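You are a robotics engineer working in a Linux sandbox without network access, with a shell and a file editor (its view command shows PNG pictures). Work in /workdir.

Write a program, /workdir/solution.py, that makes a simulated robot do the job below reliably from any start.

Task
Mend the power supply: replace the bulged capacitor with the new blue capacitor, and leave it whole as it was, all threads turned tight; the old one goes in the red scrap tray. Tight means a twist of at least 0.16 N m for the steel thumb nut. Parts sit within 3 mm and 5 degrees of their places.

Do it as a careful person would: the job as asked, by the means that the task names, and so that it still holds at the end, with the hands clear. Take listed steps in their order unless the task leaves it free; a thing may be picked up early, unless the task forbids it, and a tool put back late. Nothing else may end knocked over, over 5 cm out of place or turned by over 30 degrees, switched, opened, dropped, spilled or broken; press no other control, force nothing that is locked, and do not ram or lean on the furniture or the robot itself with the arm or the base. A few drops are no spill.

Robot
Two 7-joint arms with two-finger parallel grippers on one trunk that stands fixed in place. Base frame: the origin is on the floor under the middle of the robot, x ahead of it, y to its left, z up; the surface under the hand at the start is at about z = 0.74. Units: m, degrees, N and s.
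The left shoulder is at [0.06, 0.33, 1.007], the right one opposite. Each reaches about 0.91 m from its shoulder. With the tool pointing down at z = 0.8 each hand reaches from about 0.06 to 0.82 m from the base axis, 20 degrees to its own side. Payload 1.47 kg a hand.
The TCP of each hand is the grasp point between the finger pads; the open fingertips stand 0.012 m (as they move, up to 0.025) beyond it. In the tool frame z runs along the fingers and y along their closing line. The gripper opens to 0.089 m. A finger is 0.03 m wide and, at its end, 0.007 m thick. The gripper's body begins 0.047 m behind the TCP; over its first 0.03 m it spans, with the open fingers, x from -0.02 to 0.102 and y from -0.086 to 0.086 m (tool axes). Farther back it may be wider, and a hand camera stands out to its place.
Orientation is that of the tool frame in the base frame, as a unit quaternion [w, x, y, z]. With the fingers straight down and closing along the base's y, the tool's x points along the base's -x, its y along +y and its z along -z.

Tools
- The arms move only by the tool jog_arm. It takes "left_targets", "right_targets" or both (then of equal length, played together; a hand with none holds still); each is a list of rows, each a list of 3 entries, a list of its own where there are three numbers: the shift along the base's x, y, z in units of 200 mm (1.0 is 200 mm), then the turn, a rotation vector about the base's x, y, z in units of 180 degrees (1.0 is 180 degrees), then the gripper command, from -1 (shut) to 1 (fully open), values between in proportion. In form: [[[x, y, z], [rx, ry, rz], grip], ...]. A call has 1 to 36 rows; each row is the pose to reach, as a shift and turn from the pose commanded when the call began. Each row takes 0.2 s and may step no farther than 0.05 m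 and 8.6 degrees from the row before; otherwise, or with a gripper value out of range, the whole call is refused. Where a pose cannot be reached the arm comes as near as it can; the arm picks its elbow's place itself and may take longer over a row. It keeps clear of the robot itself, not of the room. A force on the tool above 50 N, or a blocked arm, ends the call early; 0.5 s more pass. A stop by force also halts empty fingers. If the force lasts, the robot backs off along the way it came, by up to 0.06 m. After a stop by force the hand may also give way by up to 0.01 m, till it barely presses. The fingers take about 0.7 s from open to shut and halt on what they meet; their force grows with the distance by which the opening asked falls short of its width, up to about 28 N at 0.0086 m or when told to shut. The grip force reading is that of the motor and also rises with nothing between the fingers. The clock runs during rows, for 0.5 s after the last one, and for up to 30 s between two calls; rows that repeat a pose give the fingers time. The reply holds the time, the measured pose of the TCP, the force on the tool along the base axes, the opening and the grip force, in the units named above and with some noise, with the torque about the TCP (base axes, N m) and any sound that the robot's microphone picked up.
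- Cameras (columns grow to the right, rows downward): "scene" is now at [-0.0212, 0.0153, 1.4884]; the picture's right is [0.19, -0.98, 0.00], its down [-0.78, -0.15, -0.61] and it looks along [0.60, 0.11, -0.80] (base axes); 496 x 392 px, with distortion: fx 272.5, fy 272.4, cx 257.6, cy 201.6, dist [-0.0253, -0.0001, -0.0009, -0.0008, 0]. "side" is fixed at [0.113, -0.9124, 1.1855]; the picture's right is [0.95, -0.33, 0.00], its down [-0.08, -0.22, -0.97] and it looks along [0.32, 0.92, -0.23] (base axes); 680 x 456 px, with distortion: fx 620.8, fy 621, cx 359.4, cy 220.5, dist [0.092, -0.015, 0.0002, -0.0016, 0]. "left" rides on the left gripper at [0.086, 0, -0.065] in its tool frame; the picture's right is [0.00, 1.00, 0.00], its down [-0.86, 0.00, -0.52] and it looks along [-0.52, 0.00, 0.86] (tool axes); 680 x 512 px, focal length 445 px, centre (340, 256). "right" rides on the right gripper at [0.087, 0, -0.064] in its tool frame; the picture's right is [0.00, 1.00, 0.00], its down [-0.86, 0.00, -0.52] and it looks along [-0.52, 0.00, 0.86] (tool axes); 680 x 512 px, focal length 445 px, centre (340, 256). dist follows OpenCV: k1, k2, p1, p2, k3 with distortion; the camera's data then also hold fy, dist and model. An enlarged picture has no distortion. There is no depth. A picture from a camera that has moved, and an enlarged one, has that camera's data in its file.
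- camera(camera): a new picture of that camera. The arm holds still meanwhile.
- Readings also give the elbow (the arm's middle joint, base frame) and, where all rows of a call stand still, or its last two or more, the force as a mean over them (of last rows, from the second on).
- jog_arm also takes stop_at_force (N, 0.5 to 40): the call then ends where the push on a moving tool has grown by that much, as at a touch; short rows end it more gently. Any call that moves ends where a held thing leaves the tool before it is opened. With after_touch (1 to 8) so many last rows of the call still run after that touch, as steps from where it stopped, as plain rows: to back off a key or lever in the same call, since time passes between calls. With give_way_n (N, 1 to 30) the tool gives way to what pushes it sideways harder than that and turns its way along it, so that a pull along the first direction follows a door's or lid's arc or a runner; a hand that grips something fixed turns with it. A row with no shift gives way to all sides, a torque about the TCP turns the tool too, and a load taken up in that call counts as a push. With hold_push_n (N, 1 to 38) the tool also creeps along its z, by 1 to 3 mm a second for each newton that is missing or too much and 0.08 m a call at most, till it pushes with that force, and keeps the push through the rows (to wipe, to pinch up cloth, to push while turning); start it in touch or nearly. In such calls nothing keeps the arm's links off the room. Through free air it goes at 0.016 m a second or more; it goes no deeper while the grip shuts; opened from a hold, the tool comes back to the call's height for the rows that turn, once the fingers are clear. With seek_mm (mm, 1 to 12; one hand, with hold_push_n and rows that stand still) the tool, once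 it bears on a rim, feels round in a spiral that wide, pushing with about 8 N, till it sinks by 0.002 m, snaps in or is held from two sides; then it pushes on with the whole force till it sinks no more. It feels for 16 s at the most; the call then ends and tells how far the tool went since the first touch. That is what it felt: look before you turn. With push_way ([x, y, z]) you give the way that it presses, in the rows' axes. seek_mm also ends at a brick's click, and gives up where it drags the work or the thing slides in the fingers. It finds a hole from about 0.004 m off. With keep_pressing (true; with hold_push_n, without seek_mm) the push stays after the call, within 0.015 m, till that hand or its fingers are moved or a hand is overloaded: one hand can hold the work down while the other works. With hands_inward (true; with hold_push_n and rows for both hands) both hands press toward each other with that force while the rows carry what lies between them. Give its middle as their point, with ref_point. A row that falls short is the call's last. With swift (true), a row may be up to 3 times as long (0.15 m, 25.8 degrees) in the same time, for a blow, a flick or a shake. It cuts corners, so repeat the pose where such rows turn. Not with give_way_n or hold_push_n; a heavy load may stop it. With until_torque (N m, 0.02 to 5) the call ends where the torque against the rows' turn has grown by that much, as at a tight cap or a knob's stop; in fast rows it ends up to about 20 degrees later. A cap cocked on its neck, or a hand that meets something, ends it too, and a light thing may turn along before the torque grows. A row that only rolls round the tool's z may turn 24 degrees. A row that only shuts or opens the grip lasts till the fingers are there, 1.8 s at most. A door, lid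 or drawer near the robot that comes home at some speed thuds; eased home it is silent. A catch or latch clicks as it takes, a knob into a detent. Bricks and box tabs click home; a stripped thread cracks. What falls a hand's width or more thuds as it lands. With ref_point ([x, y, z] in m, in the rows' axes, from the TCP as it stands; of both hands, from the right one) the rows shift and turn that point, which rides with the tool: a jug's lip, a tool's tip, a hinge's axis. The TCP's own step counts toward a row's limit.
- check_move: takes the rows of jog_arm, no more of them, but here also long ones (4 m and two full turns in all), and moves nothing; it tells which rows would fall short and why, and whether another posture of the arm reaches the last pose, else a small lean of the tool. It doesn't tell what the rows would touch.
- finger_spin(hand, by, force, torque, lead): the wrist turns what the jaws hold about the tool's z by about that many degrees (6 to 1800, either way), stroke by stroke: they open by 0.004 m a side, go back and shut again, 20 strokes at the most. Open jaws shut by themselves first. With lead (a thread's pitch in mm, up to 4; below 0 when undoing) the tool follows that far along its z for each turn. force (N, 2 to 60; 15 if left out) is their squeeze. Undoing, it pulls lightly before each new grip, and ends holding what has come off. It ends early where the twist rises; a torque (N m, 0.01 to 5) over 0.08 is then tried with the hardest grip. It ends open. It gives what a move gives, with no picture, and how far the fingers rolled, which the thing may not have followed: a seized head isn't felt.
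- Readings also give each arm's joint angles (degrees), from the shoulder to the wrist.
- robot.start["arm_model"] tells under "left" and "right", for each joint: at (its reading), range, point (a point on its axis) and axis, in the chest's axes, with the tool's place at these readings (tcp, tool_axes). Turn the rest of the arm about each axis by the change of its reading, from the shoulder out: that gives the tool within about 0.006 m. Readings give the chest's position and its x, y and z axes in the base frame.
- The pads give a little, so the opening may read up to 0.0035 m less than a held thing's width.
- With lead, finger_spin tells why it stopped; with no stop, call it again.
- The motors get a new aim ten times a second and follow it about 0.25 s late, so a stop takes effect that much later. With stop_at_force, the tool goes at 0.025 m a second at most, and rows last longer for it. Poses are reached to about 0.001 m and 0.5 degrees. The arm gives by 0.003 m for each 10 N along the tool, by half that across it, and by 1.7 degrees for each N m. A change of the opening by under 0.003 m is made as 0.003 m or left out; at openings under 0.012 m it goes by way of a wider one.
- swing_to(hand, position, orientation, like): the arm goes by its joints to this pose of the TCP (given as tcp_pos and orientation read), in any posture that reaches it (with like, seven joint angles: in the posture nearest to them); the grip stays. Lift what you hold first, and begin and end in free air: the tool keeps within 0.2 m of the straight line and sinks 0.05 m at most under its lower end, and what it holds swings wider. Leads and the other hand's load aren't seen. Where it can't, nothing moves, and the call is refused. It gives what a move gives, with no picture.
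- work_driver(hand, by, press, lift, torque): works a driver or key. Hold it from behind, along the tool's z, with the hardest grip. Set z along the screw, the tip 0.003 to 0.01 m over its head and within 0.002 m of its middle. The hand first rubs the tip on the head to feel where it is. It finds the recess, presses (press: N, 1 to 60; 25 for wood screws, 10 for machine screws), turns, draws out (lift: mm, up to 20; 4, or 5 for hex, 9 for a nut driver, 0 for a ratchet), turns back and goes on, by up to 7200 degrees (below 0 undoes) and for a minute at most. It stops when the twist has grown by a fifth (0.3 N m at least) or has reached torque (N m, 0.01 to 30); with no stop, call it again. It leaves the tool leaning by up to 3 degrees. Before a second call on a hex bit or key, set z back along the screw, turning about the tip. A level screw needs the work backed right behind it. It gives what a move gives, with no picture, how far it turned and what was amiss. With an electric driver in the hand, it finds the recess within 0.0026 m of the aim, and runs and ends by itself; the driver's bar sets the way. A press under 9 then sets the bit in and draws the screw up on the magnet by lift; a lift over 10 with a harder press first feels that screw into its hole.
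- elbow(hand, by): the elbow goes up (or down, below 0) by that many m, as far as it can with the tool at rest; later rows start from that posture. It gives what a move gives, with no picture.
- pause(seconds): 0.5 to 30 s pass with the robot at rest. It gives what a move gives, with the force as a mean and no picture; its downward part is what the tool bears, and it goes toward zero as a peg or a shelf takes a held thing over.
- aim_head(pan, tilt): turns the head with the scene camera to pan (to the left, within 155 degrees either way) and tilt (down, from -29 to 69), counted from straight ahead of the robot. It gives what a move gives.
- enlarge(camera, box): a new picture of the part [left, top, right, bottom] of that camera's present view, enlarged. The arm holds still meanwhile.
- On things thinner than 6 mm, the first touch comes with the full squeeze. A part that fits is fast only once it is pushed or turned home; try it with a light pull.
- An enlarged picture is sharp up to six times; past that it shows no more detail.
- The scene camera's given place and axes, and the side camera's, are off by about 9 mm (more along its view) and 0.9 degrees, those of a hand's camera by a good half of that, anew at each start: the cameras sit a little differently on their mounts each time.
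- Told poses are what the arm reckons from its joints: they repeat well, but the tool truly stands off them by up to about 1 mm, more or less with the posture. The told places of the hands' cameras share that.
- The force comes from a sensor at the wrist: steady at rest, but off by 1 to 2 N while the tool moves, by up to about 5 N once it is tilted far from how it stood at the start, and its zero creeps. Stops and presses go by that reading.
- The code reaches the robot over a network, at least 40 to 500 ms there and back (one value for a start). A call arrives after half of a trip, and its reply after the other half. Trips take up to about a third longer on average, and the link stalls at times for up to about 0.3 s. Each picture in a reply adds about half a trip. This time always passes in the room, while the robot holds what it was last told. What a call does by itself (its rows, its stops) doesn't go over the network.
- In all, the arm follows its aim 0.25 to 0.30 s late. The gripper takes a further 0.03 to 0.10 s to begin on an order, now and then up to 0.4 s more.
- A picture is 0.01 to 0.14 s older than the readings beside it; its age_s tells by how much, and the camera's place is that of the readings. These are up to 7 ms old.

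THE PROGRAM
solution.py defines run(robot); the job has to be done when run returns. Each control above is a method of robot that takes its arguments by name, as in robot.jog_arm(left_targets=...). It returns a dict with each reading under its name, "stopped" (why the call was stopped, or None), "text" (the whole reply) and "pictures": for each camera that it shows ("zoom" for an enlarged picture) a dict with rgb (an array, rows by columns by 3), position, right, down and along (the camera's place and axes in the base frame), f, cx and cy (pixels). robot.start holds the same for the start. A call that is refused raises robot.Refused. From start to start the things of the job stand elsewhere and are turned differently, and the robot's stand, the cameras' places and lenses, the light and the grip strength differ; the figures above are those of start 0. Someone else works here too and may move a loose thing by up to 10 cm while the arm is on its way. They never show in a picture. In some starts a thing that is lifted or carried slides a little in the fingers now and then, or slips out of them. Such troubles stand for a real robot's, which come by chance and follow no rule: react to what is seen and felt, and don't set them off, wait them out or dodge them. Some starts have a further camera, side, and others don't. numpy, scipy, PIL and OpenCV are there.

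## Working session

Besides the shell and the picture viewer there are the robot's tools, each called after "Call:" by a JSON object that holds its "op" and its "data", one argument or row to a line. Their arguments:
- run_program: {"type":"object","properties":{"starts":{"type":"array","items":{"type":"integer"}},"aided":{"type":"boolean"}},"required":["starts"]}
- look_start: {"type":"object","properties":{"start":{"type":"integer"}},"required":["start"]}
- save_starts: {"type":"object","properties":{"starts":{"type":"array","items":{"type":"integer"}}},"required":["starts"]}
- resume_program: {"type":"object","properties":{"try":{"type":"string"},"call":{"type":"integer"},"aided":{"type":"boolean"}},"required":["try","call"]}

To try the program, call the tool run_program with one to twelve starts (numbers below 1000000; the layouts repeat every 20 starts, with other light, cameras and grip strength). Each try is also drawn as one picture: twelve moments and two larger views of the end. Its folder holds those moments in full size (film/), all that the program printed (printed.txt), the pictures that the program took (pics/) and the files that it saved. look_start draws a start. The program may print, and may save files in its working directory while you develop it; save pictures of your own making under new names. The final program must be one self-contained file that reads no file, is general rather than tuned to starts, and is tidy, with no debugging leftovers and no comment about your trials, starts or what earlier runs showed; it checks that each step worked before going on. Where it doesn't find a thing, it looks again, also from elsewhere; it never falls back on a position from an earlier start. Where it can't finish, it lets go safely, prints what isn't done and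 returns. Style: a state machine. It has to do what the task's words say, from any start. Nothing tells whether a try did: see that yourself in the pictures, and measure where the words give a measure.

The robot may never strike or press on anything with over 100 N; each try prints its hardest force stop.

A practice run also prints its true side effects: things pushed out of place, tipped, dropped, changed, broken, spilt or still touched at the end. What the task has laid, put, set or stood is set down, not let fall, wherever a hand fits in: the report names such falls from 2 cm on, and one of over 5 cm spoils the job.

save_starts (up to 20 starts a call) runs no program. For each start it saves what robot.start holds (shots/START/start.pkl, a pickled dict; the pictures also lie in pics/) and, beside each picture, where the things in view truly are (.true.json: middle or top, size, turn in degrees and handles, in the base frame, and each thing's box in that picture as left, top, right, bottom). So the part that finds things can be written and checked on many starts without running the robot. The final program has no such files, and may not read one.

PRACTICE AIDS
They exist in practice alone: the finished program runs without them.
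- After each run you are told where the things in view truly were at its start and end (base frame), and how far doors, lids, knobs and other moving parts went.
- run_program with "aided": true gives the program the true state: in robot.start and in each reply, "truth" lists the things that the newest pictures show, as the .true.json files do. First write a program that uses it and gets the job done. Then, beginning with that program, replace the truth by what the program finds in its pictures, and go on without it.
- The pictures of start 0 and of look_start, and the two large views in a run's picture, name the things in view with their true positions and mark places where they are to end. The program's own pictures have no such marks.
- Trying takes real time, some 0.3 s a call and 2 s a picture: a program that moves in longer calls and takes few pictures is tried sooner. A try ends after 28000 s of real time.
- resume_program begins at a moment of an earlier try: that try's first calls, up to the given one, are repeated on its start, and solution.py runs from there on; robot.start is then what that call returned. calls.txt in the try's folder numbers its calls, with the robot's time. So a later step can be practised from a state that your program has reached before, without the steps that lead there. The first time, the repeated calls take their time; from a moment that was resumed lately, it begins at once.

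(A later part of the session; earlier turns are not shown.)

```bash
cd /workdir && cat src/50_parts.py
```

```text
# ---------------------------------------------------------------- the parts and the room for them

@dataclass(frozen=True)
class Grip:
    """A way to take a part: the tool's yaw against the part's, its pitch, its slide toward the camera's side,
    the play of the open jaws, and how much deeper than usual the fingers go."""
    yaw: float
    pitch: float = 0.0
    slide: float = 0.0
    play: float = 0.007
    deeper: float = 0.0


@dataclass(eq=False)
class Part:
    """A thing of the job. Its frame lies in the middle of its top.

    home is its pose in the supply's frame, pose where it lies loose, spot where it is to be set down. While it is
    lost it has no pose: last is where it went missing, and refuted holds the poses where it turned out not to be.
    """
    name: str
    shape: Shape
    depth: float = 0.0
    home: Pose = None
    pose: Pose = None
    spot: Pose = None
    fitted: bool = False
    lying_shape: Shape = None
    arm: Arm = None
    pitch: float = 0.0
    twist: float = 0.0
    last: Pose = None
    refuted: tuple = ()
    hemmed_in: bool = False
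    in_the_way: bool = False

    @property
    def corners(self):
        points = np.vstack(self.shape.solids)
        return points.min(axis=0), points.max(axis=0)

    @property
    def height(self):
        return -self.corners[0][2]

    @property
    def half_width(self):
        return self.corners[1][1]

    @property
    def points(self):
        low, high = self.corners
        return lattice(*(np.linspace(a, b, 2 + int((b - a) / step)) for a, b, step in zip(low, high, (0.025, 0.03, 0.07))))

    def box(self, pose):
        """The level box around it in a pose."""
        frame = Pose.level(pose.pos, pose.yaw)
        points = frame.inner(pose.outer(np.vstack(self.shape.solids)))
        return box_between(frame, points.min(axis=0), points.max(axis=0))

    def boxes(self, pose):
        """The room that it takes up: the tray is hollow."""
        if self.shape is not TRAY:
            return [self.box(pose)]
        low, high = self.corners
        inner_low, inner_high = low + [0.008, 0.008, TRAY_FLOOR_Z - BENCH_Z], high - 0.008
        return [*(box_between(pose, low, np.where(axis, inner_low, high)) for axis in np.eye(3)),
                *(box_between(pose, np.where(axis, inner_high, low), high) for axis in np.eye(3)[:2])]

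    def floor(self, pose):
        frame, half = self.box(pose)
        return frame.pos[2] - half[2]

    def lose(self, pose):
        self.fitted, self.pose, self.last, self.twist = False, None, pose, 0.0

    def lies(self, pose):
        """Whether it is a round thing on its side."""
        return bool(self.lying_shape) and pose.axes[2, 2] < 0.5

    def askew(self, pose):
        """Whether it is a plate that does not lie flat on the bench."""
        return self.shape in PLATES and not pose.near(self.resting(pose.pos, pose.yaw), 0.001, 1)

    @property
    def astray(self):
        """Whether it is loose and not known to rest on the bare bench."""
        return not self.fitted and (self.pose is None or self.askew(self.pose) or self.floor(self.pose) > BENCH_Z + 0.002)

    def resting(self, place, yaw=0.0, lying=False, floor=BENCH_Z):
        """Its pose when it rests on a level."""
        if lying:
            return Pose(at_height(place, floor + self.half_width), turn(UP * yaw) @ LYING)
        return Pose.level(at_height(place, floor + self.height), yaw)

    def width(self, pose, grip):
        """Its size along the closing line of the jaws."""
        if self.lies(pose):
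            return self.height if grip.yaw % 180 == 0 else 2 * self.half_width
        roll = math.asin(abs(pose.axes[2, 1]))
        return 2 * self.half_width * math.cos(roll) + self.height * math.sin(roll)

    def tool_pose(self, pose, grip):
        """The tool's pose for a grip: its axis runs through the part, its fingers end at the part's depth."""
        width, axes = self.width(pose, grip), tool_axes(pose.yaw + grip.yaw, grip.pitch)
        if self.lies(pose):
            point = pose.outer([0, 0, (-self.height if width == self.height else self.shape.solids[0][:, 2].min()) / 2])
            point, below = point - heading(pose.yaw + grip.yaw) * grip.slide, self.half_width - 0.0006
        else:
            point = pose.outer(-heading(grip.yaw) * grip.slide - UP * self.depth / 2)
            below = np.abs(pose.axes[2]) @ [0, self.half_width, self.depth / 2] + grip.deeper
        slant = math.radians(abs(grip.pitch))
        return Pose(point - axes[:, 2] * (tip_length(width) - (below - 0.015 * math.sin(slant)) / math.cos(slant)), axes)


def on_bench(tool):
    """The tool's pose, raised as far as it takes to keep the fingertips out of the bench."""
    return tool.moved(UP * max(0.0, BENCH_Z - 0.001 - tool.outer(hand_points(0.04))[:, 2].min()))


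def box_between(frame, low, high):
    """A box as the frame in its middle and its half sizes."""
    return frame @ Pose.level(np.add(low, high) / 2), np.subtract(high, low) / 2


class Clutter:
    """Level boxes to keep clear of."""

    def __init__(self, boxes):
        self.boxes = boxes

    def gaps(self, points):
        """The distance from each point to the nearest box; below zero inside one."""
        least = np.inf
        for frame, half in self.boxes:
            outside = np.abs(frame.inner(points)) - half
            least = np.minimum(least, np.linalg.norm(np.maximum(outside, 0), axis=-1) + np.minimum(outside.max(axis=-1), 0))
        return least

    def gap(self, points):
        return float(self.gaps(points).min())

    def floors(self, points):
        """The height of the topmost surface under each point."""
        return np.max([np.where((np.abs(frame.inner(points)) < half)[..., :2].all(axis=-1), frame.pos[2] + half[2], BENCH_Z)
                       for frame, half in self.boxes], axis=0)

    def headroom(self, points):
        """How far each set of points has to rise to pass over the bench and the boxes."""
        floors = np.max([np.where(np.linalg.norm(np.maximum(np.abs(frame.inner(points)) - half, 0)[..., :2], axis=-1) < 0.015,
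                                  frame.pos[2] + half[2], BENCH_Z) for frame, half in self.boxes], axis=0)
        return (floors + 0.017 - points[..., 2]).max(axis=-1)

    def above(self, z):
        return Clutter([(frame, half) for frame, half in self.boxes if frame.pos[2] + half[2] > z])

    def shows(self, points, eye):
        """Whether no box stands between each point and the eye."""
        rays = (eye - points) / (eye - points)[:, 2:]
        return self.gaps(points + np.arange(0, 0.1, 0.008)[:, None, None] * rays).min(axis=0) > -0.005


class Bench:
    """What is known of the bench: the supply's frame (x along its studs, y to its back), the parts, the edges."""
    CHASSIS = (((-0.135, -0.041, 0), (0.135, 0.13, DECK_Z)),
               ((-0.117, 0.06, 0), (-0.033, 0.122, BENCH_Z + 0.12)), ((0.052, 0.066, 0), (0.108, 0.12, BENCH_Z + 0.11)),
               ((-0.091, -0.009, 0), (-0.073, 0.009, STUD_TIP_Z)), ((0.073, -0.009, 0), (0.091, 0.009, STUD_TIP_Z)))
    BEHIND_SUPPLY = (((-0.25, 0.17, 0), (0.3, 0.5, BENCH_Z + 0.1)), ((-0.25, 0.21, 0), (0.3, 0.5, BENCH_Z + 0.27)))

    def __init__(self, arms):
        self.arms = arms
        self.supply = self.front = self.left = None
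        self.blocked, self.misses = [], []
        self.sockets = [Pose.level([index * SOCKET_PITCH, 0, CAP_TOP_Z], -90) for index in (-1, 0, 1)]
        self.nuts = [Part(f"{side} thumb nut", NUT, 0.012, Pose.level([sign * STUD_SPAN / 2, 0, NUT_TOP_Z]), fitted=True,
                          lying_shape=LYING_NUT) for side, sign in (("left", -1), ("right", 1))]
        self.plates = [Part(name, shape, depth, Pose.level([0, 0, CAP_TOP_Z + rise]), fitted=True)
                       for name, shape, depth, rise in (("cover", COVER, 0.022, 0.013), ("insulating strip", STRIP, 0.0036, 0.01),
                                                        ("clamp bar", BAR, 0.0055, 0.006))]
        self.old = Part("bulged capacitor", OLD_CAP, 0.025, self.sockets[1], fitted=True, lying_shape=LYING_OLD_CAP)
        self.new = Part("new capacitor", NEW_CAP, 0.025, self.sockets[1], lying_shape=LYING_NEW_CAP)
        self.tray, self.block = Part("scrap tray", TRAY), Part("block", BLOCK)
        self.parts = [*self.nuts, *self.plates, self.old, self.new, self.tray, self.block]

    def clutter(self, *ignored, booked=()):
        boxes = [box_between(self.supply, low, high) for low, high in self.CHASSIS + self.BEHIND_SUPPLY]
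        boxes += [self.new.box(self.supply @ socket) for socket in self.sockets if not socket.near(self.new.home, 0.01, 180)]
        for part in self.parts:
            if part not in ignored and (part.fitted or part.pose):
                boxes += part.boxes(self.supply @ part.home if part.fitted else part.pose)
        return Clutter(boxes + list(booked))

    def home(self, part, arm=None):
        return (arm or part.arm).supply @ part.home

    # ---- grips

    def sweep(self, nut):
        """Half of the angle through which one stroke turns the nut."""
        return 55 if nut.pitch else 130

    def home_strain(self, part, grip):
        """How awkward it is for the part's arm to work on it in the supply with this grip."""
        home = self.home(part)
        if part.shape is NUT:
            middle = part.arm.easy_yaw(home.pos)
            return max(part.arm.strain(part.tool_pose(Pose.level(home.pos, middle + side * self.sweep(part)), Grip(0, part.pitch)), 0.03)
                       for side in (-1, 1))
        return part.arm.strain(part.tool_pose(home, grip), 0.035 + part.height)

    def home_grips(self, part):
        """The grips that suit the part's place in the supply, each with its cost."""
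        if part.shape is NUT:
            strain = self.home_strain(part, None)
            return [(strain, Grip(yaw, part.pitch)) for yaw in range(0, 360, 20)]
        if part.lying_shape:
            grips = [(abs(skew) / 20, Grip(yaw + skew, part.pitch)) for yaw in (90, -90) for skew in (0, 12, -12, 24, -24)]
        else:
            grips = [(0.0, Grip(yaw, slide=0.012)) for yaw in (0, 180)]
        return [(cost + self.home_strain(part, grip), grip) for cost, grip in grips]

    def assign(self, part):
        """Choose the arm that works on the part in the supply, and how far its hand has to lean to get there."""
        options = []
        for part.arm, part.pitch in itertools.product(self.arms, (0,) if part in self.plates else (0, 14, 20, 26)):
            cost = min(cost for cost, _ in self.home_grips(part)) + part.pitch / 12
            options.append((cost + 0.2 * flat_distance(self.home(part).pos, part.arm.shoulder), part.arm, part.pitch))
        cost, part.arm, part.pitch = min(options, key=lambda option: option[0])
        if cost == math.inf:
            raise Trouble(f"the place of the {part.name} is out of reach")

    def in_tray(self, part):
        tray = self.tray
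        return bool(part.pose and tray.pose) and all(abs(tray.pose.inner(part.box(part.pose)[0].pos)[:2]) < tray.corners[1][:2])

    def useful_grips(self, part, pose):
        """The arms and grips with which the part's next step can be done straight away, each with its cost."""
        if part is self.old:
            return self.any_grips(part, pose)
        if part.lies(pose):
            return [(0.0, arm, Grip(-90, 45)) for arm in self.arms]
        return [(cost, part.arm, grip) for cost, grip in self.home_grips(part) if cost < math.inf]

    def any_grips(self, part, pose):
        """The arms and grips that will do to move the part to a better place, each with its cost."""
        if part in self.plates:
            grips = itertools.product((0, 180), (0, 20), np.linspace(-0.08, 0.08, 17))
        elif part.lies(pose):
            grips = itertools.product((0, 90, 180, -90), (0, 20, -20), (0, 0.007, -0.007))
        else:
            grips = itertools.product(range(0, 360, 20), (0, 20), (0,))
        return [(abs(pitch) / 40 + abs(slide) * 10 + (slide / 0.06) ** 4 + (play < 0.005), arm, Grip(yaw, pitch, slide, play))
                for (yaw, pitch, slide), play, arm in itertools.product(grips, (0.007, 0.0035), self.arms)]

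    def hand_gap(self, clutter, tool, opening):
        return min(clutter.gap(tool.outer(hand_points(opening))), tool.outer(HAND_BODY)[:, 2].min() - BENCH_Z)

    def best_grip(self, part, pose, options, clutter, least_gap=0.004):
        """The cheapest of the options that the arm can reach with room for the hand, as (arm, grip), or None."""
        best = math.inf, None
        for cost, arm, grip in options:
            tool = part.tool_pose(pose, grip)
            misses = sum(tool.near(miss, 0.005, 8) for miss in self.misses)
            cost += arm.strain(tool, HOVER) + 0.3 * flat_distance(tool.pos, arm.shoulder) + 2 * misses
            if cost < best[0] and misses < 2:
                cost += arm.way_to(tool)
                opening = part.width(pose, grip) + 2 * grip.play
                gap = self.hand_gap(clutter.above(tool.outer(hand_points(opening))[:, 2].min() + 0.003), tool, opening)
                cost += max(0.0, 0.014 - gap) * 150 + 4 * math.exp(-max(gap, -0.01) / 0.0025)
                if gap >= least_gap and cost < best[0]:
                    best = cost, (arm, grip)
        return best[1]

    def hindrance(self, part):
        """A loose neighbour that can be taken away and without which a hand could get at the part, or None."""
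        for other in (*self.nuts, self.new, self.old, *self.plates[::-1]):
            if (other is not part and other.pose and not other.fitted and not other.hemmed_in and not self.in_tray(other)
                    and flat_distance(other.pose.pos, part.pose.pos) < 0.25
                    and self.best_grip(part, part.pose, self.any_grips(part, part.pose), self.clutter(part, other), 0.001)
                    and self.best_grip(other, other.pose, self.any_grips(other, other.pose), self.clutter(other), -0.003)):
                return other
        return None

    def best_drag(self, part):
        """How to slide a hemmed-in part to where a hand can get at it: (arm, tool pose on its top, shift), or None."""
        pose, clutter = part.pose, self.clutter(part)
        around, middle = clutter.above(part.floor(pose) + 0.003), pose.outer([0, 0, -part.height / 2])
        summit = middle + UP * part.half_width if part.lies(pose) else pose.pos
        tops = [summit + pose.axes[:, 0] * slide for slide in ((0, 0.03, -0.03, 0.06, -0.06) if part.shape in PLATES else (0,))]
        tools = [Pose(top + UP * tip_length(0.0), tool_axes(pose.yaw + yaw)) for top in tops for yaw in (0, 90, 180, 270)]
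        tightest = min(self.margins(pose.outer(part.points), around), 0.002) - 0.002
        for distance, angle in itertools.product((0.02, 0.04, 0.07, 0.1), range(0, 360, 30)):
            way = np.outer(np.linspace(0, distance, 6), heading(pose.yaw + angle))
            if (self.margins(pose.outer(part.points) + way[:, None], around).min() < tightest
                    or clutter.floors(middle + way[-1]) < clutter.floors(middle) - 0.03
                    or not self.best_grip(part, pose.moved(way[-1]), self.any_grips(part, pose), clutter, 0.006)):
                continue
            for tool, arm in itertools.product(tools, self.arms):
                if all(arm.strain(tool.moved(shift), HOVER) < 2 and self.hand_gap(clutter, tool.moved(shift), 0.0) > 0.002 for shift in way):
                    return arm, tool, way[-1]
        return None

    # ---- places to put things

    def inland(self, points):
        """How far inside the bench's edges the points lie."""
        return (self.supply.inner(points)[..., :2] + [self.left, self.front]).min(axis=-1)

    def margins(self, points, clutter):
        """For each set of points, the room between it and other things or the bench's edge."""
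        return np.minimum(clutter.gaps(points), self.inland(points) - 0.005).min(axis=-1)

    def spot_cost(self, part, arm, hold, spot, clutter, room, limit=math.inf):
        """How awkward it is to set the part down there and take it up again; hold is the tool in the part's frame."""
        tool = on_bench(spot @ hold)
        cost = arm.strain(tool, HOVER) + (1.5 * arm.way_to(tool) if arm.loaded else 0.0)
        if cost >= limit:
            return math.inf
        gap = self.hand_gap(clutter, tool, (arm.load_width or 2 * part.half_width) + 0.014)
        cost += max(0.0, 0.016 - gap) * 100
        fits = gap > room - 0.004 and cost < limit and self.best_grip(part, spot, self.useful_grips(part, spot), clutter, room - 0.002)
        return cost if fits else math.inf

    def free_spot(self, part, arm, hold, clutter, lying=False, pull=None, room=0.009):
        """The best pose on the bench with so much room around, or None: near the supply, or packed toward pull."""
        places = self.supply.outer(lattice(np.arange(-self.left, 0.6, 0.0125), np.arange(-self.front, 0.16, 0.0125), (0,)))
        takers = [arm] if lying or part is self.old else [arm, part.arm]
        stretch = np.max([np.linalg.norm((places - taker.shoulder)[:, :2], axis=1) for taker in takers], axis=0)
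        places, stretch = places[stretch < 0.72], stretch[stretch < 0.72]
        ample = 0.05 if part is self.new else 0.03
        roll_off = np.maximum(0.12 - self.inland(places), 0) * (5 if part in self.plates else 25)
        options = []
        for yaw in self.supply.yaw + np.arange(0, 180, 15):
            points = places[:, None] + part.resting(np.zeros(3), yaw, lying).outer(part.points)
            gaps = self.margins(points, clutter)
            if pull is None:
                costs = (1.5 * np.maximum(ample - gaps, 0) / ample + 2 * np.linalg.norm(places - self.supply.pos, axis=1)
                         + 4 * np.maximum(stretch - 0.58, 0) + roll_off)
            else:
                costs = -40 * (points @ pull).min(axis=1)
            options += [(cost, place, yaw) for cost, place in zip(costs[gaps > room], places[gaps > room])]
        least, best = math.inf, None
        for cost, place, yaw in sorted(options, key=lambda option: option[0]):
            if cost >= least - 0.1:
                break
            for flip in (0, 180):
                spot = part.resting(place, yaw + flip, lying)
                if lying and self.margins(spot.outer(part.points), clutter) < room:
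                    continue
                total = cost + self.spot_cost(part, arm, hold, spot, clutter, room, least - 0.1 - cost)
                if total < least:
                    least, best = total, spot
        return best

    def home_grip(self, part):
        return min(self.home_grips(part), key=lambda option: option[0])[1]

    def lifting_grip(self, plate):
        """On the studs there is room to grip a thin plate deep; for the bar it lies between the capacitors."""
        grip = self.home_grip(plate)
        return Grip(grip.yaw, slide=0.021 if plate.shape is BAR else grip.slide, deeper=0.008 * (plate.shape is not COVER))

    def book_spots(self):
        """Plan where the plates will lie while they are off."""
        for pull in [None, *(heading(self.supply.yaw + angle) for angle in (0, 180, 90, -90, 45, -45, 135, -135))]:
            booked = []
            for plate in self.plates:
                home = self.home(plate)
                hold = home.inverse() @ plate.tool_pose(home, self.lifting_grip(plate))
                plate.spot = self.free_spot(plate, plate.arm, hold, self.clutter(self.new, booked=booked), pull=pull)
                booked += [plate.box(plate.spot)] if plate.spot else []
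            if len(booked) == len(self.plates):
                return

    def parking_spot(self, part, arm, hold, lying):
        """Where to set the part down: its booked spot if that is still free, else one that spares the other bookings."""
        barred = self.blocked + [(frame, half + [0.04, 0.04, 0.1])
                                 for frame, half in (other.box(other.pose) for other in self.parts if other.hemmed_in and other.pose)]
        clutter = self.clutter(part, booked=barred)
        if (part.spot and part.lies(part.spot) == lying and self.margins(part.spot.outer(part.points), clutter) > 0.004
                and self.spot_cost(part, arm, hold, part.spot, clutter, 0.007) < math.inf):
            return part.spot
        waiting = [plate for plate in self.plates if plate.spot and plate is not part and not lying]
        plates = [plate.box(plate.spot) for plate in waiting]
        fingers = [(plate.spot, np.array([0.025, plate.half_width + 0.035, 0.06])) for plate in waiting]
        for booked, room in ((plates + fingers, 0.009), (plates, 0.009), (plates, 0.006), ([], 0.009), ([], 0.005)):
            spot = self.free_spot(part, arm, hold, self.clutter(part, booked=booked + barred), lying, room=room)
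            if spot:
                return spot
        return None
```

```bash
cd /workdir && sed -n 1,400p src/60_job.py
```

```text
# ---------------------------------------------------------------- the job

class State(Enum):
    SURVEY = auto()
    CALIBRATE = auto()
    PLAN = auto()
    SEARCH = auto()
    REVIEW = auto()
    FETCH = auto()
    MAKE_ROOM = auto()
    DRAG_OUT = auto()
    PARK = auto()
    UNDO_NUT = auto()
    LIFT_OFF = auto()
    FIND_OLD = auto()
    UNPLUG = auto()
    SCRAP_OLD = auto()
    CHECK_TRAY = auto()
    PLUG_IN = auto()
    PUT_ON = auto()
    START_NUT = auto()
    TIGHTEN = auto()
    INSPECT = auto()
    RECOVER = auto()
    GIVE_UP = auto()
    DONE = auto()


class Repair:
    """The state machine. Each state is a method of the same name that returns the next state or raises Trouble."""
    MOST_TROUBLES, MOST_VISITS = 5, 14

    def __init__(self, robot):
        self.link = Link(robot)
        self.arms = [Arm(self.link, side) for side in ("left", "right")]
        self.bench = Bench(self.arms)
        self.part = self.grip = self.hold = self.bump = None
        self.scrapped = False
        self.troubles, self.visits = Counter(), Counter()

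    def run(self, state=State.SURVEY):
        while state is not State.DONE:
            step = state, self.part
            self.visits[step] += 1
            if self.visits[step] > self.MOST_VISITS and state not in (State.PLAN, State.GIVE_UP):
                state = State.GIVE_UP
            try:
                state = getattr(self, state.name.lower())()
            except Trouble as trouble:
                print(f"{state.name.lower()}: {trouble}")
                self.troubles[step] += 1
                state = State.RECOVER if self.troubles[step] < self.MOST_TROUBLES else State.GIVE_UP

    # ---- moving about

    def use(self, arm):
        """Hand the work to an arm; the other one goes out of the way."""
        if arm is not self.arm:
            self.rest()
            self.arm = arm

    def rest(self):
        self.travel(self.arm.rest_pose)

    def travel(self, goal, opening=None):
        """Go to a pose in free air. If the hand meets something on the way, bump says where it was heading."""
        arm = self.arm
        arm.opening = arm.opening if opening is None else opening
        earlier_bump, self.bump = self.bump, goal
        for last_try in (False, True):
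            arm.follow(self.low_way(goal) if self.hold else self.high_way(goal), swift=not self.hold)
            arm.raise_elbow()
            if last_try or not arm.twisted or self.hold and arm.pose.near(goal, 0.008, 5):
                break
            arm.untwist()
        if not arm.pose.near(goal, 0.008, 5):
            raise Trouble(f"the {arm.side} arm fell short of its goal")
        self.bump = earlier_bump

    def high_way(self, goal):
        """The empty hand goes up, over everything and down."""
        arm, start = self.arm, self.arm.aim
        points = hand_points(max(arm.opening, arm.width))
        sweep = np.array([pose.at(0.0).outer(points) for pose in [start, *arm.route(start, goal, step=0.015, swing=6)]])
        height = np.clip(self.bench.clutter().headroom(sweep).max(), BENCH_Z + 0.09, BENCH_Z + 0.37)
        ends = [pose if height < pose.pos[2] + 0.002 else arm.drawn_in(pose.at(height)) for pose in (start, goal)]
        return line(start, ends[0].pos, 0.03) + arm.route(*ends, swing=16) + line(ends[1], goal.pos, 0.025)

    def low_way(self, goal):
        """A load stays as low as things allow, also if it droops, so that it cannot fall far; it is turned where it is lowest."""
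        arm, start, clutter = self.arm, self.arm.aim, self.bench.clutter(self.part)
        tip, droops = UP * tip_length(arm.width), (0, 30, 60) if abs(self.grip.slide) > 0.035 else (0,)
        points = np.vstack([hand_points(arm.width), *((self.hold.inner(self.part.points) - tip)
                                                      @ turn([0, -droop * np.sign(self.grip.slide), 0]) + tip for droop in droops)])
        turns, ways = [start, *arm.route(start, goal, swing=1)], []
        for first, last in ((0, 1), (0, 0.5), (0.5, 1)):
            chain = [Pose(at_height(start.pos + (goal.pos - start.pos) * t, 0.0),
                          turns[round(np.interp(t, (first, last), (0, len(turns) - 1)))].axes) for t in np.linspace(0, 1, 100)]
            needs = ndimage.maximum_filter1d(clutter.headroom(np.array([pose.outer(points) for pose in chain])), 3)
            needs = np.array([start.pos[2], *np.ceil(needs.clip(max=BENCH_Z + 0.37) / 0.008) * 0.008, goal.pos[2]])
            heights = np.minimum(np.maximum.accumulate(needs), np.maximum.accumulate(needs[::-1])[::-1])[1:-1]
            ways.append(pace([start, *(pose.at(height) for pose, height in zip(chain, heights)), goal], 0.03, 8))
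        way = min(ways, key=lambda way: sum(pose.pos[2] - min(start.pos[2], goal.pos[2]) + 0.02 + 9 * (abs(arm.wrist_angle(pose)) > 160)
                                            for pose in way))
        return [arm.drawn_in(pose) for pose in way[:-1]] + way[-1:]

    def look_at(self, point, height, afresh=False):
        """Take a hand camera's picture of a point from above; afresh asks for another side than the present one."""
        clutter, views = self.bench.clutter(), []
        for arm, wrist in itertools.product(self.arms, range(-135, 136, 15)):
            yaw = arm.easy_yaw(point) + wrist
            wanted = Pose(at_height(point, height) + (0.06 - 0.4 * (height - point[2])) * heading(yaw), tool_axes(yaw))
            pose = arm.drawn_in(wanted)
            cost = (min(arm.strain(pose), 9) / 3 + arm.way_to(pose) + 20 * flat_distance(pose.pos, wanted.pos)
                    + 300 * max(0.0, 0.015 - clutter.gap(pose.outer(hand_points(JAW_OPEN))))
                    + 3 * (afresh and abs(wrap(yaw - split_axes(self.arm.pose.axes)[0])) < 80))
            views.append((cost, arm, pose))
        _, arm, pose = min(views, key=lambda view: view[0])
        self.use(arm)
        self.travel(pose, JAW_OPEN)
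        return arm.look()

    def look_round(self, place, afresh=False):
        """Two wide pictures of a place from different sides."""
        return [self.look_at(at_height(place, BENCH_Z + 0.03), BENCH_Z + 0.27, afresh) for afresh in (afresh, True)]

    # ---- seeing

    def sight(self, picture, part, around, radius, swing=180, floor=BENCH_Z):
        """The best sighting of a loose part that rests on a level within radius of a pose."""
        others, sightings = self.bench.clutter(part), []

        def possible(places):
            if floor > BENCH_Z + 0.01:
                return abs(others.floors(places) - floor) < 0.003
            if part.shape.size < 0.06:
                return others.shows(places, picture.eye) & (others.gaps(places - UP * 0.006) > -0.003)
            return others.gaps(places - UP * 0.002) > -0.015

        for toppled in (False, True) if part.lying_shape else (False,):
            lying = part.lies(around) != toppled
            sightings.append(picture.find(part.lying_shape if lying else part.shape, part.resting(around.pos, around.yaw, lying, floor),
                                          radius + part.height * toppled, 180 if toppled else swing,
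                                          possible if radius > 0.03 or toppled else None))
            if radius < 0.03 and sightings[0].merit > 0.72:
                break
        best = max(sightings, key=lambda sighting: sighting.merit + 0.08 * (part.lies(sighting.pose) == part.lies(around)))
        beneath = others.floors(part.box(best.pose)[0].pos) - floor
        if 0.002 < beneath < 0.008 and part is not self.bench.tray:
            ray = picture.eye - best.pose.pos
            return picture.fit(best.shape, best.pose.moved(ray * beneath / ray[2]))
        return best

    def locate(self, picture, part, radius=0.13):
        """Look for a loose part where it was, then on the bench around there. Tells whether it was found."""
        if part.askew(part.pose):
            picture.screen = self.bench.clutter(part)
            sighting = picture.find(part.shape, part.pose, 0.012)
            found = sighting.merit > 0.4
        else:
            sighting = self.sight(picture, part, part.pose, 0.02, 12, part.floor(part.pose))
            if sighting.merit < 0.66:
                sighting = max(sighting, self.sight(picture, part, part.pose, radius), key=lambda seen: seen.merit)
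            found = sighting.sure
        if found:
            part.pose = sighting.pose
        else:
            part.refuted += (part.pose,)
            part.lose(part.pose)
        return found

    def keep_track(self, picture, radius):
        """Follow up the other loose things in a picture, as far as it shows them well."""
        for other in self.bench.parts:
            if other is self.part or other.astray and other is not self.bench.old or other.fitted or other.pose is None:
                continue
            pixel = picture.project(other.pose.pos)
            if all(-60 < pixel) and all(pixel < np.add(picture.rgb.shape[1::-1], 60)):
                picture.screen = self.bench.clutter(other)
                sighting = self.sight(picture, other, other.pose, 0.015, 8, other.floor(other.pose))
                if sighting.merit < 0.55 and radius:
                    sighting = self.sight(picture, other, other.pose, radius)
                other.pose = sighting.pose if sighting.merit > 0.7 and sighting.seen > 0.5 else other.pose
        picture.screen = None

    def facing_stripe(self, picture, cap):
        """An upright capacitor's pose with x toward its stripe; where its top glares, from another side."""
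        for further in range(4):
            pose = stripe_pose(picture, cap)
            if pose:
                return pose
            picture = self.look_at(cap.pos, cap.pos[2] + 0.065 + 0.012 * further, afresh=True)
        raise Trouble("the capacitor's stripe does not show")

    def candidates(self, pictures, part, around):
        """The poses that a lost part may have in two pictures, on the bench or on other things; the likeliest first."""
        others = self.bench.clutter(part)
        if part.shape in PLATES:
            for picture in pictures:
                picture.screen = others
            sightings = pictures[0].find_askew(pictures[1], part.shape, around.pos, 0.16)
            best = max(sightings, key=lambda sighting: sighting.merit)
            flat = pictures[0].fit(part.shape, part.resting(best.pose.pos, best.pose.yaw), also=pictures[1:])
            sightings = [flat] if flat.merit > best.merit - 0.08 and flat.pose.near(best.pose, 0.006, 15) else sightings
            sightings = [sighting for sighting in sightings if sighting.merit > 0.48]
        else:
            tops = [(frame, math.hypot(*half[:2]) + 0.02, frame.pos[2] + half[2]) for frame, half in others.above(BENCH_Z + 0.012).boxes
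                    if part is not self.bench.tray and 0.02 < min(half[:2]) < 0.1 and flat_distance(frame.pos, around.pos) < 0.17]
            sightings = [self.sight(picture, part, frame, radius, floor=floor)
                         for picture in pictures for frame, radius, floor in [(around, 0.17, BENCH_Z), *tops]]
            sightings = [sighting for sighting in sightings if sighting.sure]
        return [sighting.pose for sighting in sorted(sightings, key=lambda sighting: -sighting.merit)
                if sum(sighting.pose.near(pose, 0.008, 180) for pose in part.refuted) < 1 + (sighting.merit > 0.7)]

    def measure_hold(self):
        """See how the part sits in the fingers."""
        part, picture, tool = self.part, self.arm.look(at_load=True), self.arm.pose
        guess = tool @ self.hold.inverse()
        if part.shape in PLATES:
            hole = min(stud_places(guess, guess.pos[2]), key=lambda place: flat_distance(place, picture.eye))
            mark = picture.find(HOLE, Pose.level(hole), 0.012, free_height=True)
            if not mark.sure:
                raise Trouble(f"the hole of the {part.name} does not show in the fingers")
            sighting = picture.fit(part.shape, guess.moved(at_height(mark.pose.pos - hole, 0.0)))
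        else:
            sighting = picture.find(part.shape, guess, 0.012)
        tilts = [tool.axes[:, 1]] * (part.shape in PLATES)
        slid = picture.fit(part.shape, sighting.pose, (14, 8, 5, 3, 2), free_height=True, tilts=tilts)
        if slid.support > sighting.support and not slid.pose.near(sighting.pose, 0.002, 3):
            sighting = slid
        if sighting.support < 0.4:
            raise Trouble(f"the {part.name} does not sit well in the fingers")
        pose = part is self.bench.new and cross_pose(picture, sighting.pose) or sighting.pose
        self.hold = pose.inverse() @ tool

    # ---- taking and leaving

    def close_on(self, pose, grip, by_touch=False):
        """Lower the open jaws round the part from above its pose, and shut them. A fallen plate is gripped deep."""
        arm, part = self.arm, self.part
        tool, width, askew = part.tool_pose(pose, grip), part.width(pose, grip), not part.fitted and part.askew(pose)
        growth = (tip_length(width) - tip_length(arm.opening)) * -tool.axes[2, 2] + 0.0005
        shortfall = 0.004 + abs(pose.axes[2, 1]) * 0.01 if askew else np.clip(0.4 * part.depth, 0.002, 0.009) + grip.deeper
        self.bench.misses.append(tool)
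        met = arm.feel(tool.moved(-UP * (0.009 if askew else (growth + 0.004) * by_touch)), gentle=0.016 if askew else 0.008)
        if met < (by_touch and not askew) or arm.pose.pos[2] > tool.pos[2] + shortfall:
            self.bump = pose
            raise Trouble(f"the fingers did not get down round the {part.name}")
        if met:
            arm.rise(growth)
        full_width = 2 * part.half_width
        arm.squeeze(*((min(part.height, full_width), math.hypot(part.height, full_width)) if askew else (width, width)))
        self.bench.misses.pop()
        self.take_over(pose, grip)

    def take_over(self, pose, grip):
        """Note that the jaws hold the part, which they have centred; a plate that they hold flat they have levelled."""
        arm, part, tool = self.arm, self.part, self.arm.pose
        part.fitted, part.spot, part.refuted = False, part.spot if part.fitted or part.astray else pose, ()
        if not part.lies(pose):
            roll = math.degrees(math.asin(pose.axes[2, 1]))
            held = math.copysign(min(math.degrees(math.acos(min((arm.width + 0.002) / 2 / part.half_width, 1))), 35), roll)
            pose = pose.moved(-tool.axes[:, 1] * tool.inner(pose.pos)[1], pose.axes[:, 0] * (held * (part.shape in PLATES) - roll))
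        self.grip, self.hold, arm.load_width = grip, pose.inverse() @ tool, arm.width

    def let_go(self):
        """Open the jaws gently and draw the hand back along its fingers."""
        arm = self.arm
        width, self.hold = arm.width, None
        arm.jaws(width + 0.0055)
        arm.jaws(min(width + 0.014, JAW_OPEN))
        back = line(arm.aim, arm.aim.outer([0, 0, -0.032]), 0.011)
        arm.follow(back + line(back[-1], back[-1].pos + UP * (HOVER - 0.032), 0.02))

    def set_down(self, spot):
        """Carry the part to a pose and leave it there once it touches."""
        arm, tool = self.arm, on_bench(spot @ self.hold)
        doubt = 0.02 if self.part.pose and self.part.askew(self.part.pose) else 0.0
        self.bench.blocked.append(self.part.box(spot))
        self.travel(tool.moved(UP * (0.025 + doubt)))
        met = arm.feel(tool.moved(-UP * (0.008 + doubt / 2)), gentle=0.022 + 1.5 * doubt)
        if not met or arm.pose.pos[2] > tool.pos[2] + (0.009 if self.part.shape is NUT else 0.02) + doubt:
            self.bump = spot
            raise Trouble(f"the {self.part.name} did not come to rest where it should")
        self.bench.blocked.pop()
        self.part.pose = spot
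        self.let_go()

    def is_fast(self, free, lead_in=()):
        """After the poses of lead_in, pull lightly at what the jaws hold. If it is loose, it ends 10 mm higher."""
        arm = self.arm
        path = [arm.aim, *lead_in]
        arm.follow(path + [path[-1].moved(UP * 0.002)] * 3)
        return free - arm.support > 1.8 or arm.feel(arm.aim.moved(UP * 0.008), force=4)

    def unload(self, free):
        """Rise until the tool bears no more than it did in free air."""
        for _ in range(5):
            if self.arm.support - free < 1:
                break
            self.arm.rise(0.0003 * (self.arm.support - free))

    # ---- states: getting to know the bench

    def survey(self):
        for self.arm in self.arms:
            self.arm.opening = JAW_OPEN
            self.arm.follow(self.arm.route(self.arm.aim, self.arm.rest_pose, swing=16), swift=True)
            self.arm.raise_elbow()
        bench, cover = self.bench, self.bench.plates[0]
        for pan in (None, 0, 35, -35):
            if pan is not None:
                self.link.call("aim_head", pan=pan, tilt=50)
            scene = Picture(self.link.call("camera", camera="scene")["pictures"]["scene"])
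            sighting = scene.find(COVER, cover.home.moved([0.5, 0, 0]), 0.4, 180, reaches=(4, 2, 1.5))
            if sighting.sure:
                break
        else:
            raise Trouble("the supply does not show")
        facing_away = sighting.pose.axes[:, 1] @ sighting.pose.pos < 0
        bench.supply = Pose.level(at_height(sighting.pose.pos, 0.0), sighting.pose.yaw + 180 * facing_away)
        bench.front = bench_edge(scene, bench.supply, -bench.supply.axes[:, 1], (-0.1, 0.4))
        bench.left = bench_edge(scene, bench.supply, -bench.supply.axes[:, 0], (-0.15, 0.2))
        middle = bench.supply @ Pose.level([0.05, -0.08, BENCH_Z])
        pixels = scene.project(middle.outer(oblong(0.5, 0.44))).clip(0, np.array(scene.rgb.shape[1::-1]) - 1)
        box = [int(value) for value in (*pixels.min(axis=0), *pixels.max(axis=0))]
        close = Picture(self.link.call("enlarge", camera="scene", box=box)["pictures"]["zoom"])
        for part in (bench.tray, bench.block, bench.new):
            sighting = self.sight(close, part, middle, 0.3)
            part.pose = sighting.pose if sighting.sure else None
        return State.CALIBRATE

    def calibrate(self):
        bench = self.bench
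        for arm in self.arms[::-1]:
            if arm.supply:
                continue
            self.use(arm)
            near, far = sorted(stud_places(bench.supply, NUT_TOP_Z), key=lambda place: flat_distance(place, arm.shoulder))
            along = min((bench.supply.yaw, bench.supply.yaw + 180), key=lambda yaw: abs(wrap(yaw - arm.easy_yaw(near))))
            self.travel(arm.drawn_in(Pose((near + far) / 2 + UP * 0.115 - 0.025 * heading(along), tool_axes(along))), JAW_OPEN)
            pictures = [arm.look()]
            cover = pictures[0].find(COVER, bench.supply @ bench.plates[0].home, 0.06, 8, reaches=(24, 12, 6, 4), free_height=True)
            if cover.merit < 0.3:
                raise Trouble(f"the cover does not show to the {arm.side} hand")
            rough = cover.pose.at(0.0)
            near = min(stud_places(rough, NUT_TOP_Z), key=lambda place: flat_distance(place, near))
            order = 1 if arm.wrist_angle(arm.pose) < 0 else -1
            for wrist, offset in ((-120, (0, 0, 0.035)), (-60, (0.06, 0.025, 0.04)), (0, (0, 0, 0.035)),
                                  (60, (0.06, -0.025, 0.04)), (120, (0, 0, 0.035))):
                axes = tool_axes(arm.easy_yaw(near) + order * wrist)
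                self.travel(arm.drawn_in(Pose(near - axes @ offset, axes)))
                pictures.append(arm.look())
            arm.mount, arm.supply = adjust_mount(pictures, rough)
            for part in (bench.tray, bench.block, bench.new):
                part.pose = part.pose and arm.supply @ bench.supply.inverse() @ part.pose
            bench.supply = arm.supply
        for part in (*bench.nuts, *bench.plates, bench.new):
            bench.assign(part)
        bench.book_spots()
        return State.PLAN

    def plan(self):
        """Choose the next part and what to do with it."""
        bench = self.bench
        if bench.supply is None:
            return State.SURVEY
        if bench.new.arm is None:
            return State.CALIBRATE
        strays = ([part for part in bench.parts if part.in_the_way]
                  or [part for part in (*bench.plates, *bench.nuts, bench.new) if part.astray])
        if bench.tray.pose is None:
            steps = [(bench.tray, True, State.SEARCH)]
        elif self.bump:
            steps = [(None, True, State.REVIEW)]
        elif strays:
            steps = [(min(strays, key=lambda part: self.troubles[State.SEARCH, part] + self.troubles[State.FETCH, part]), True, State.FETCH)]
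        elif not bench.new.fitted:
            steps = [(bench.new, bench.new.lies(bench.new.pose), State.FETCH),
                     *((nut, nut.fitted, State.UNDO_NUT) for nut in bench.nuts),
                     *((plate, plate.fitted, State.LIFT_OFF) for plate in bench.plates),
                     (bench.old, bench.old.fitted, State.FIND_OLD),
                     (bench.old, not self.scrapped, State.FETCH),
                     (bench.new, True, State.FETCH)]
        else:
            steps = [*((plate, not plate.fitted, State.FETCH) for plate in bench.plates[::-1]),
                     *(step for nut in bench.nuts[::-1]
                       for step in ((nut, not nut.fitted, State.FETCH), (nut, nut.twist < SURELY_TIGHT, State.TIGHTEN))),
                     (bench.old, not self.scrapped, State.FETCH),
                     (None, True, State.INSPECT)]
        self.part, _, state = next(step for step in steps if step[1])
        return state

    def search(self):
        """Look for a lost part: on the studs if it was lost there, then from above in widening circles."""
        part, bench = self.part, self.bench
        last = part.last or bench.supply @ Pose.level([0.05, -0.12, BENCH_Z])
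```

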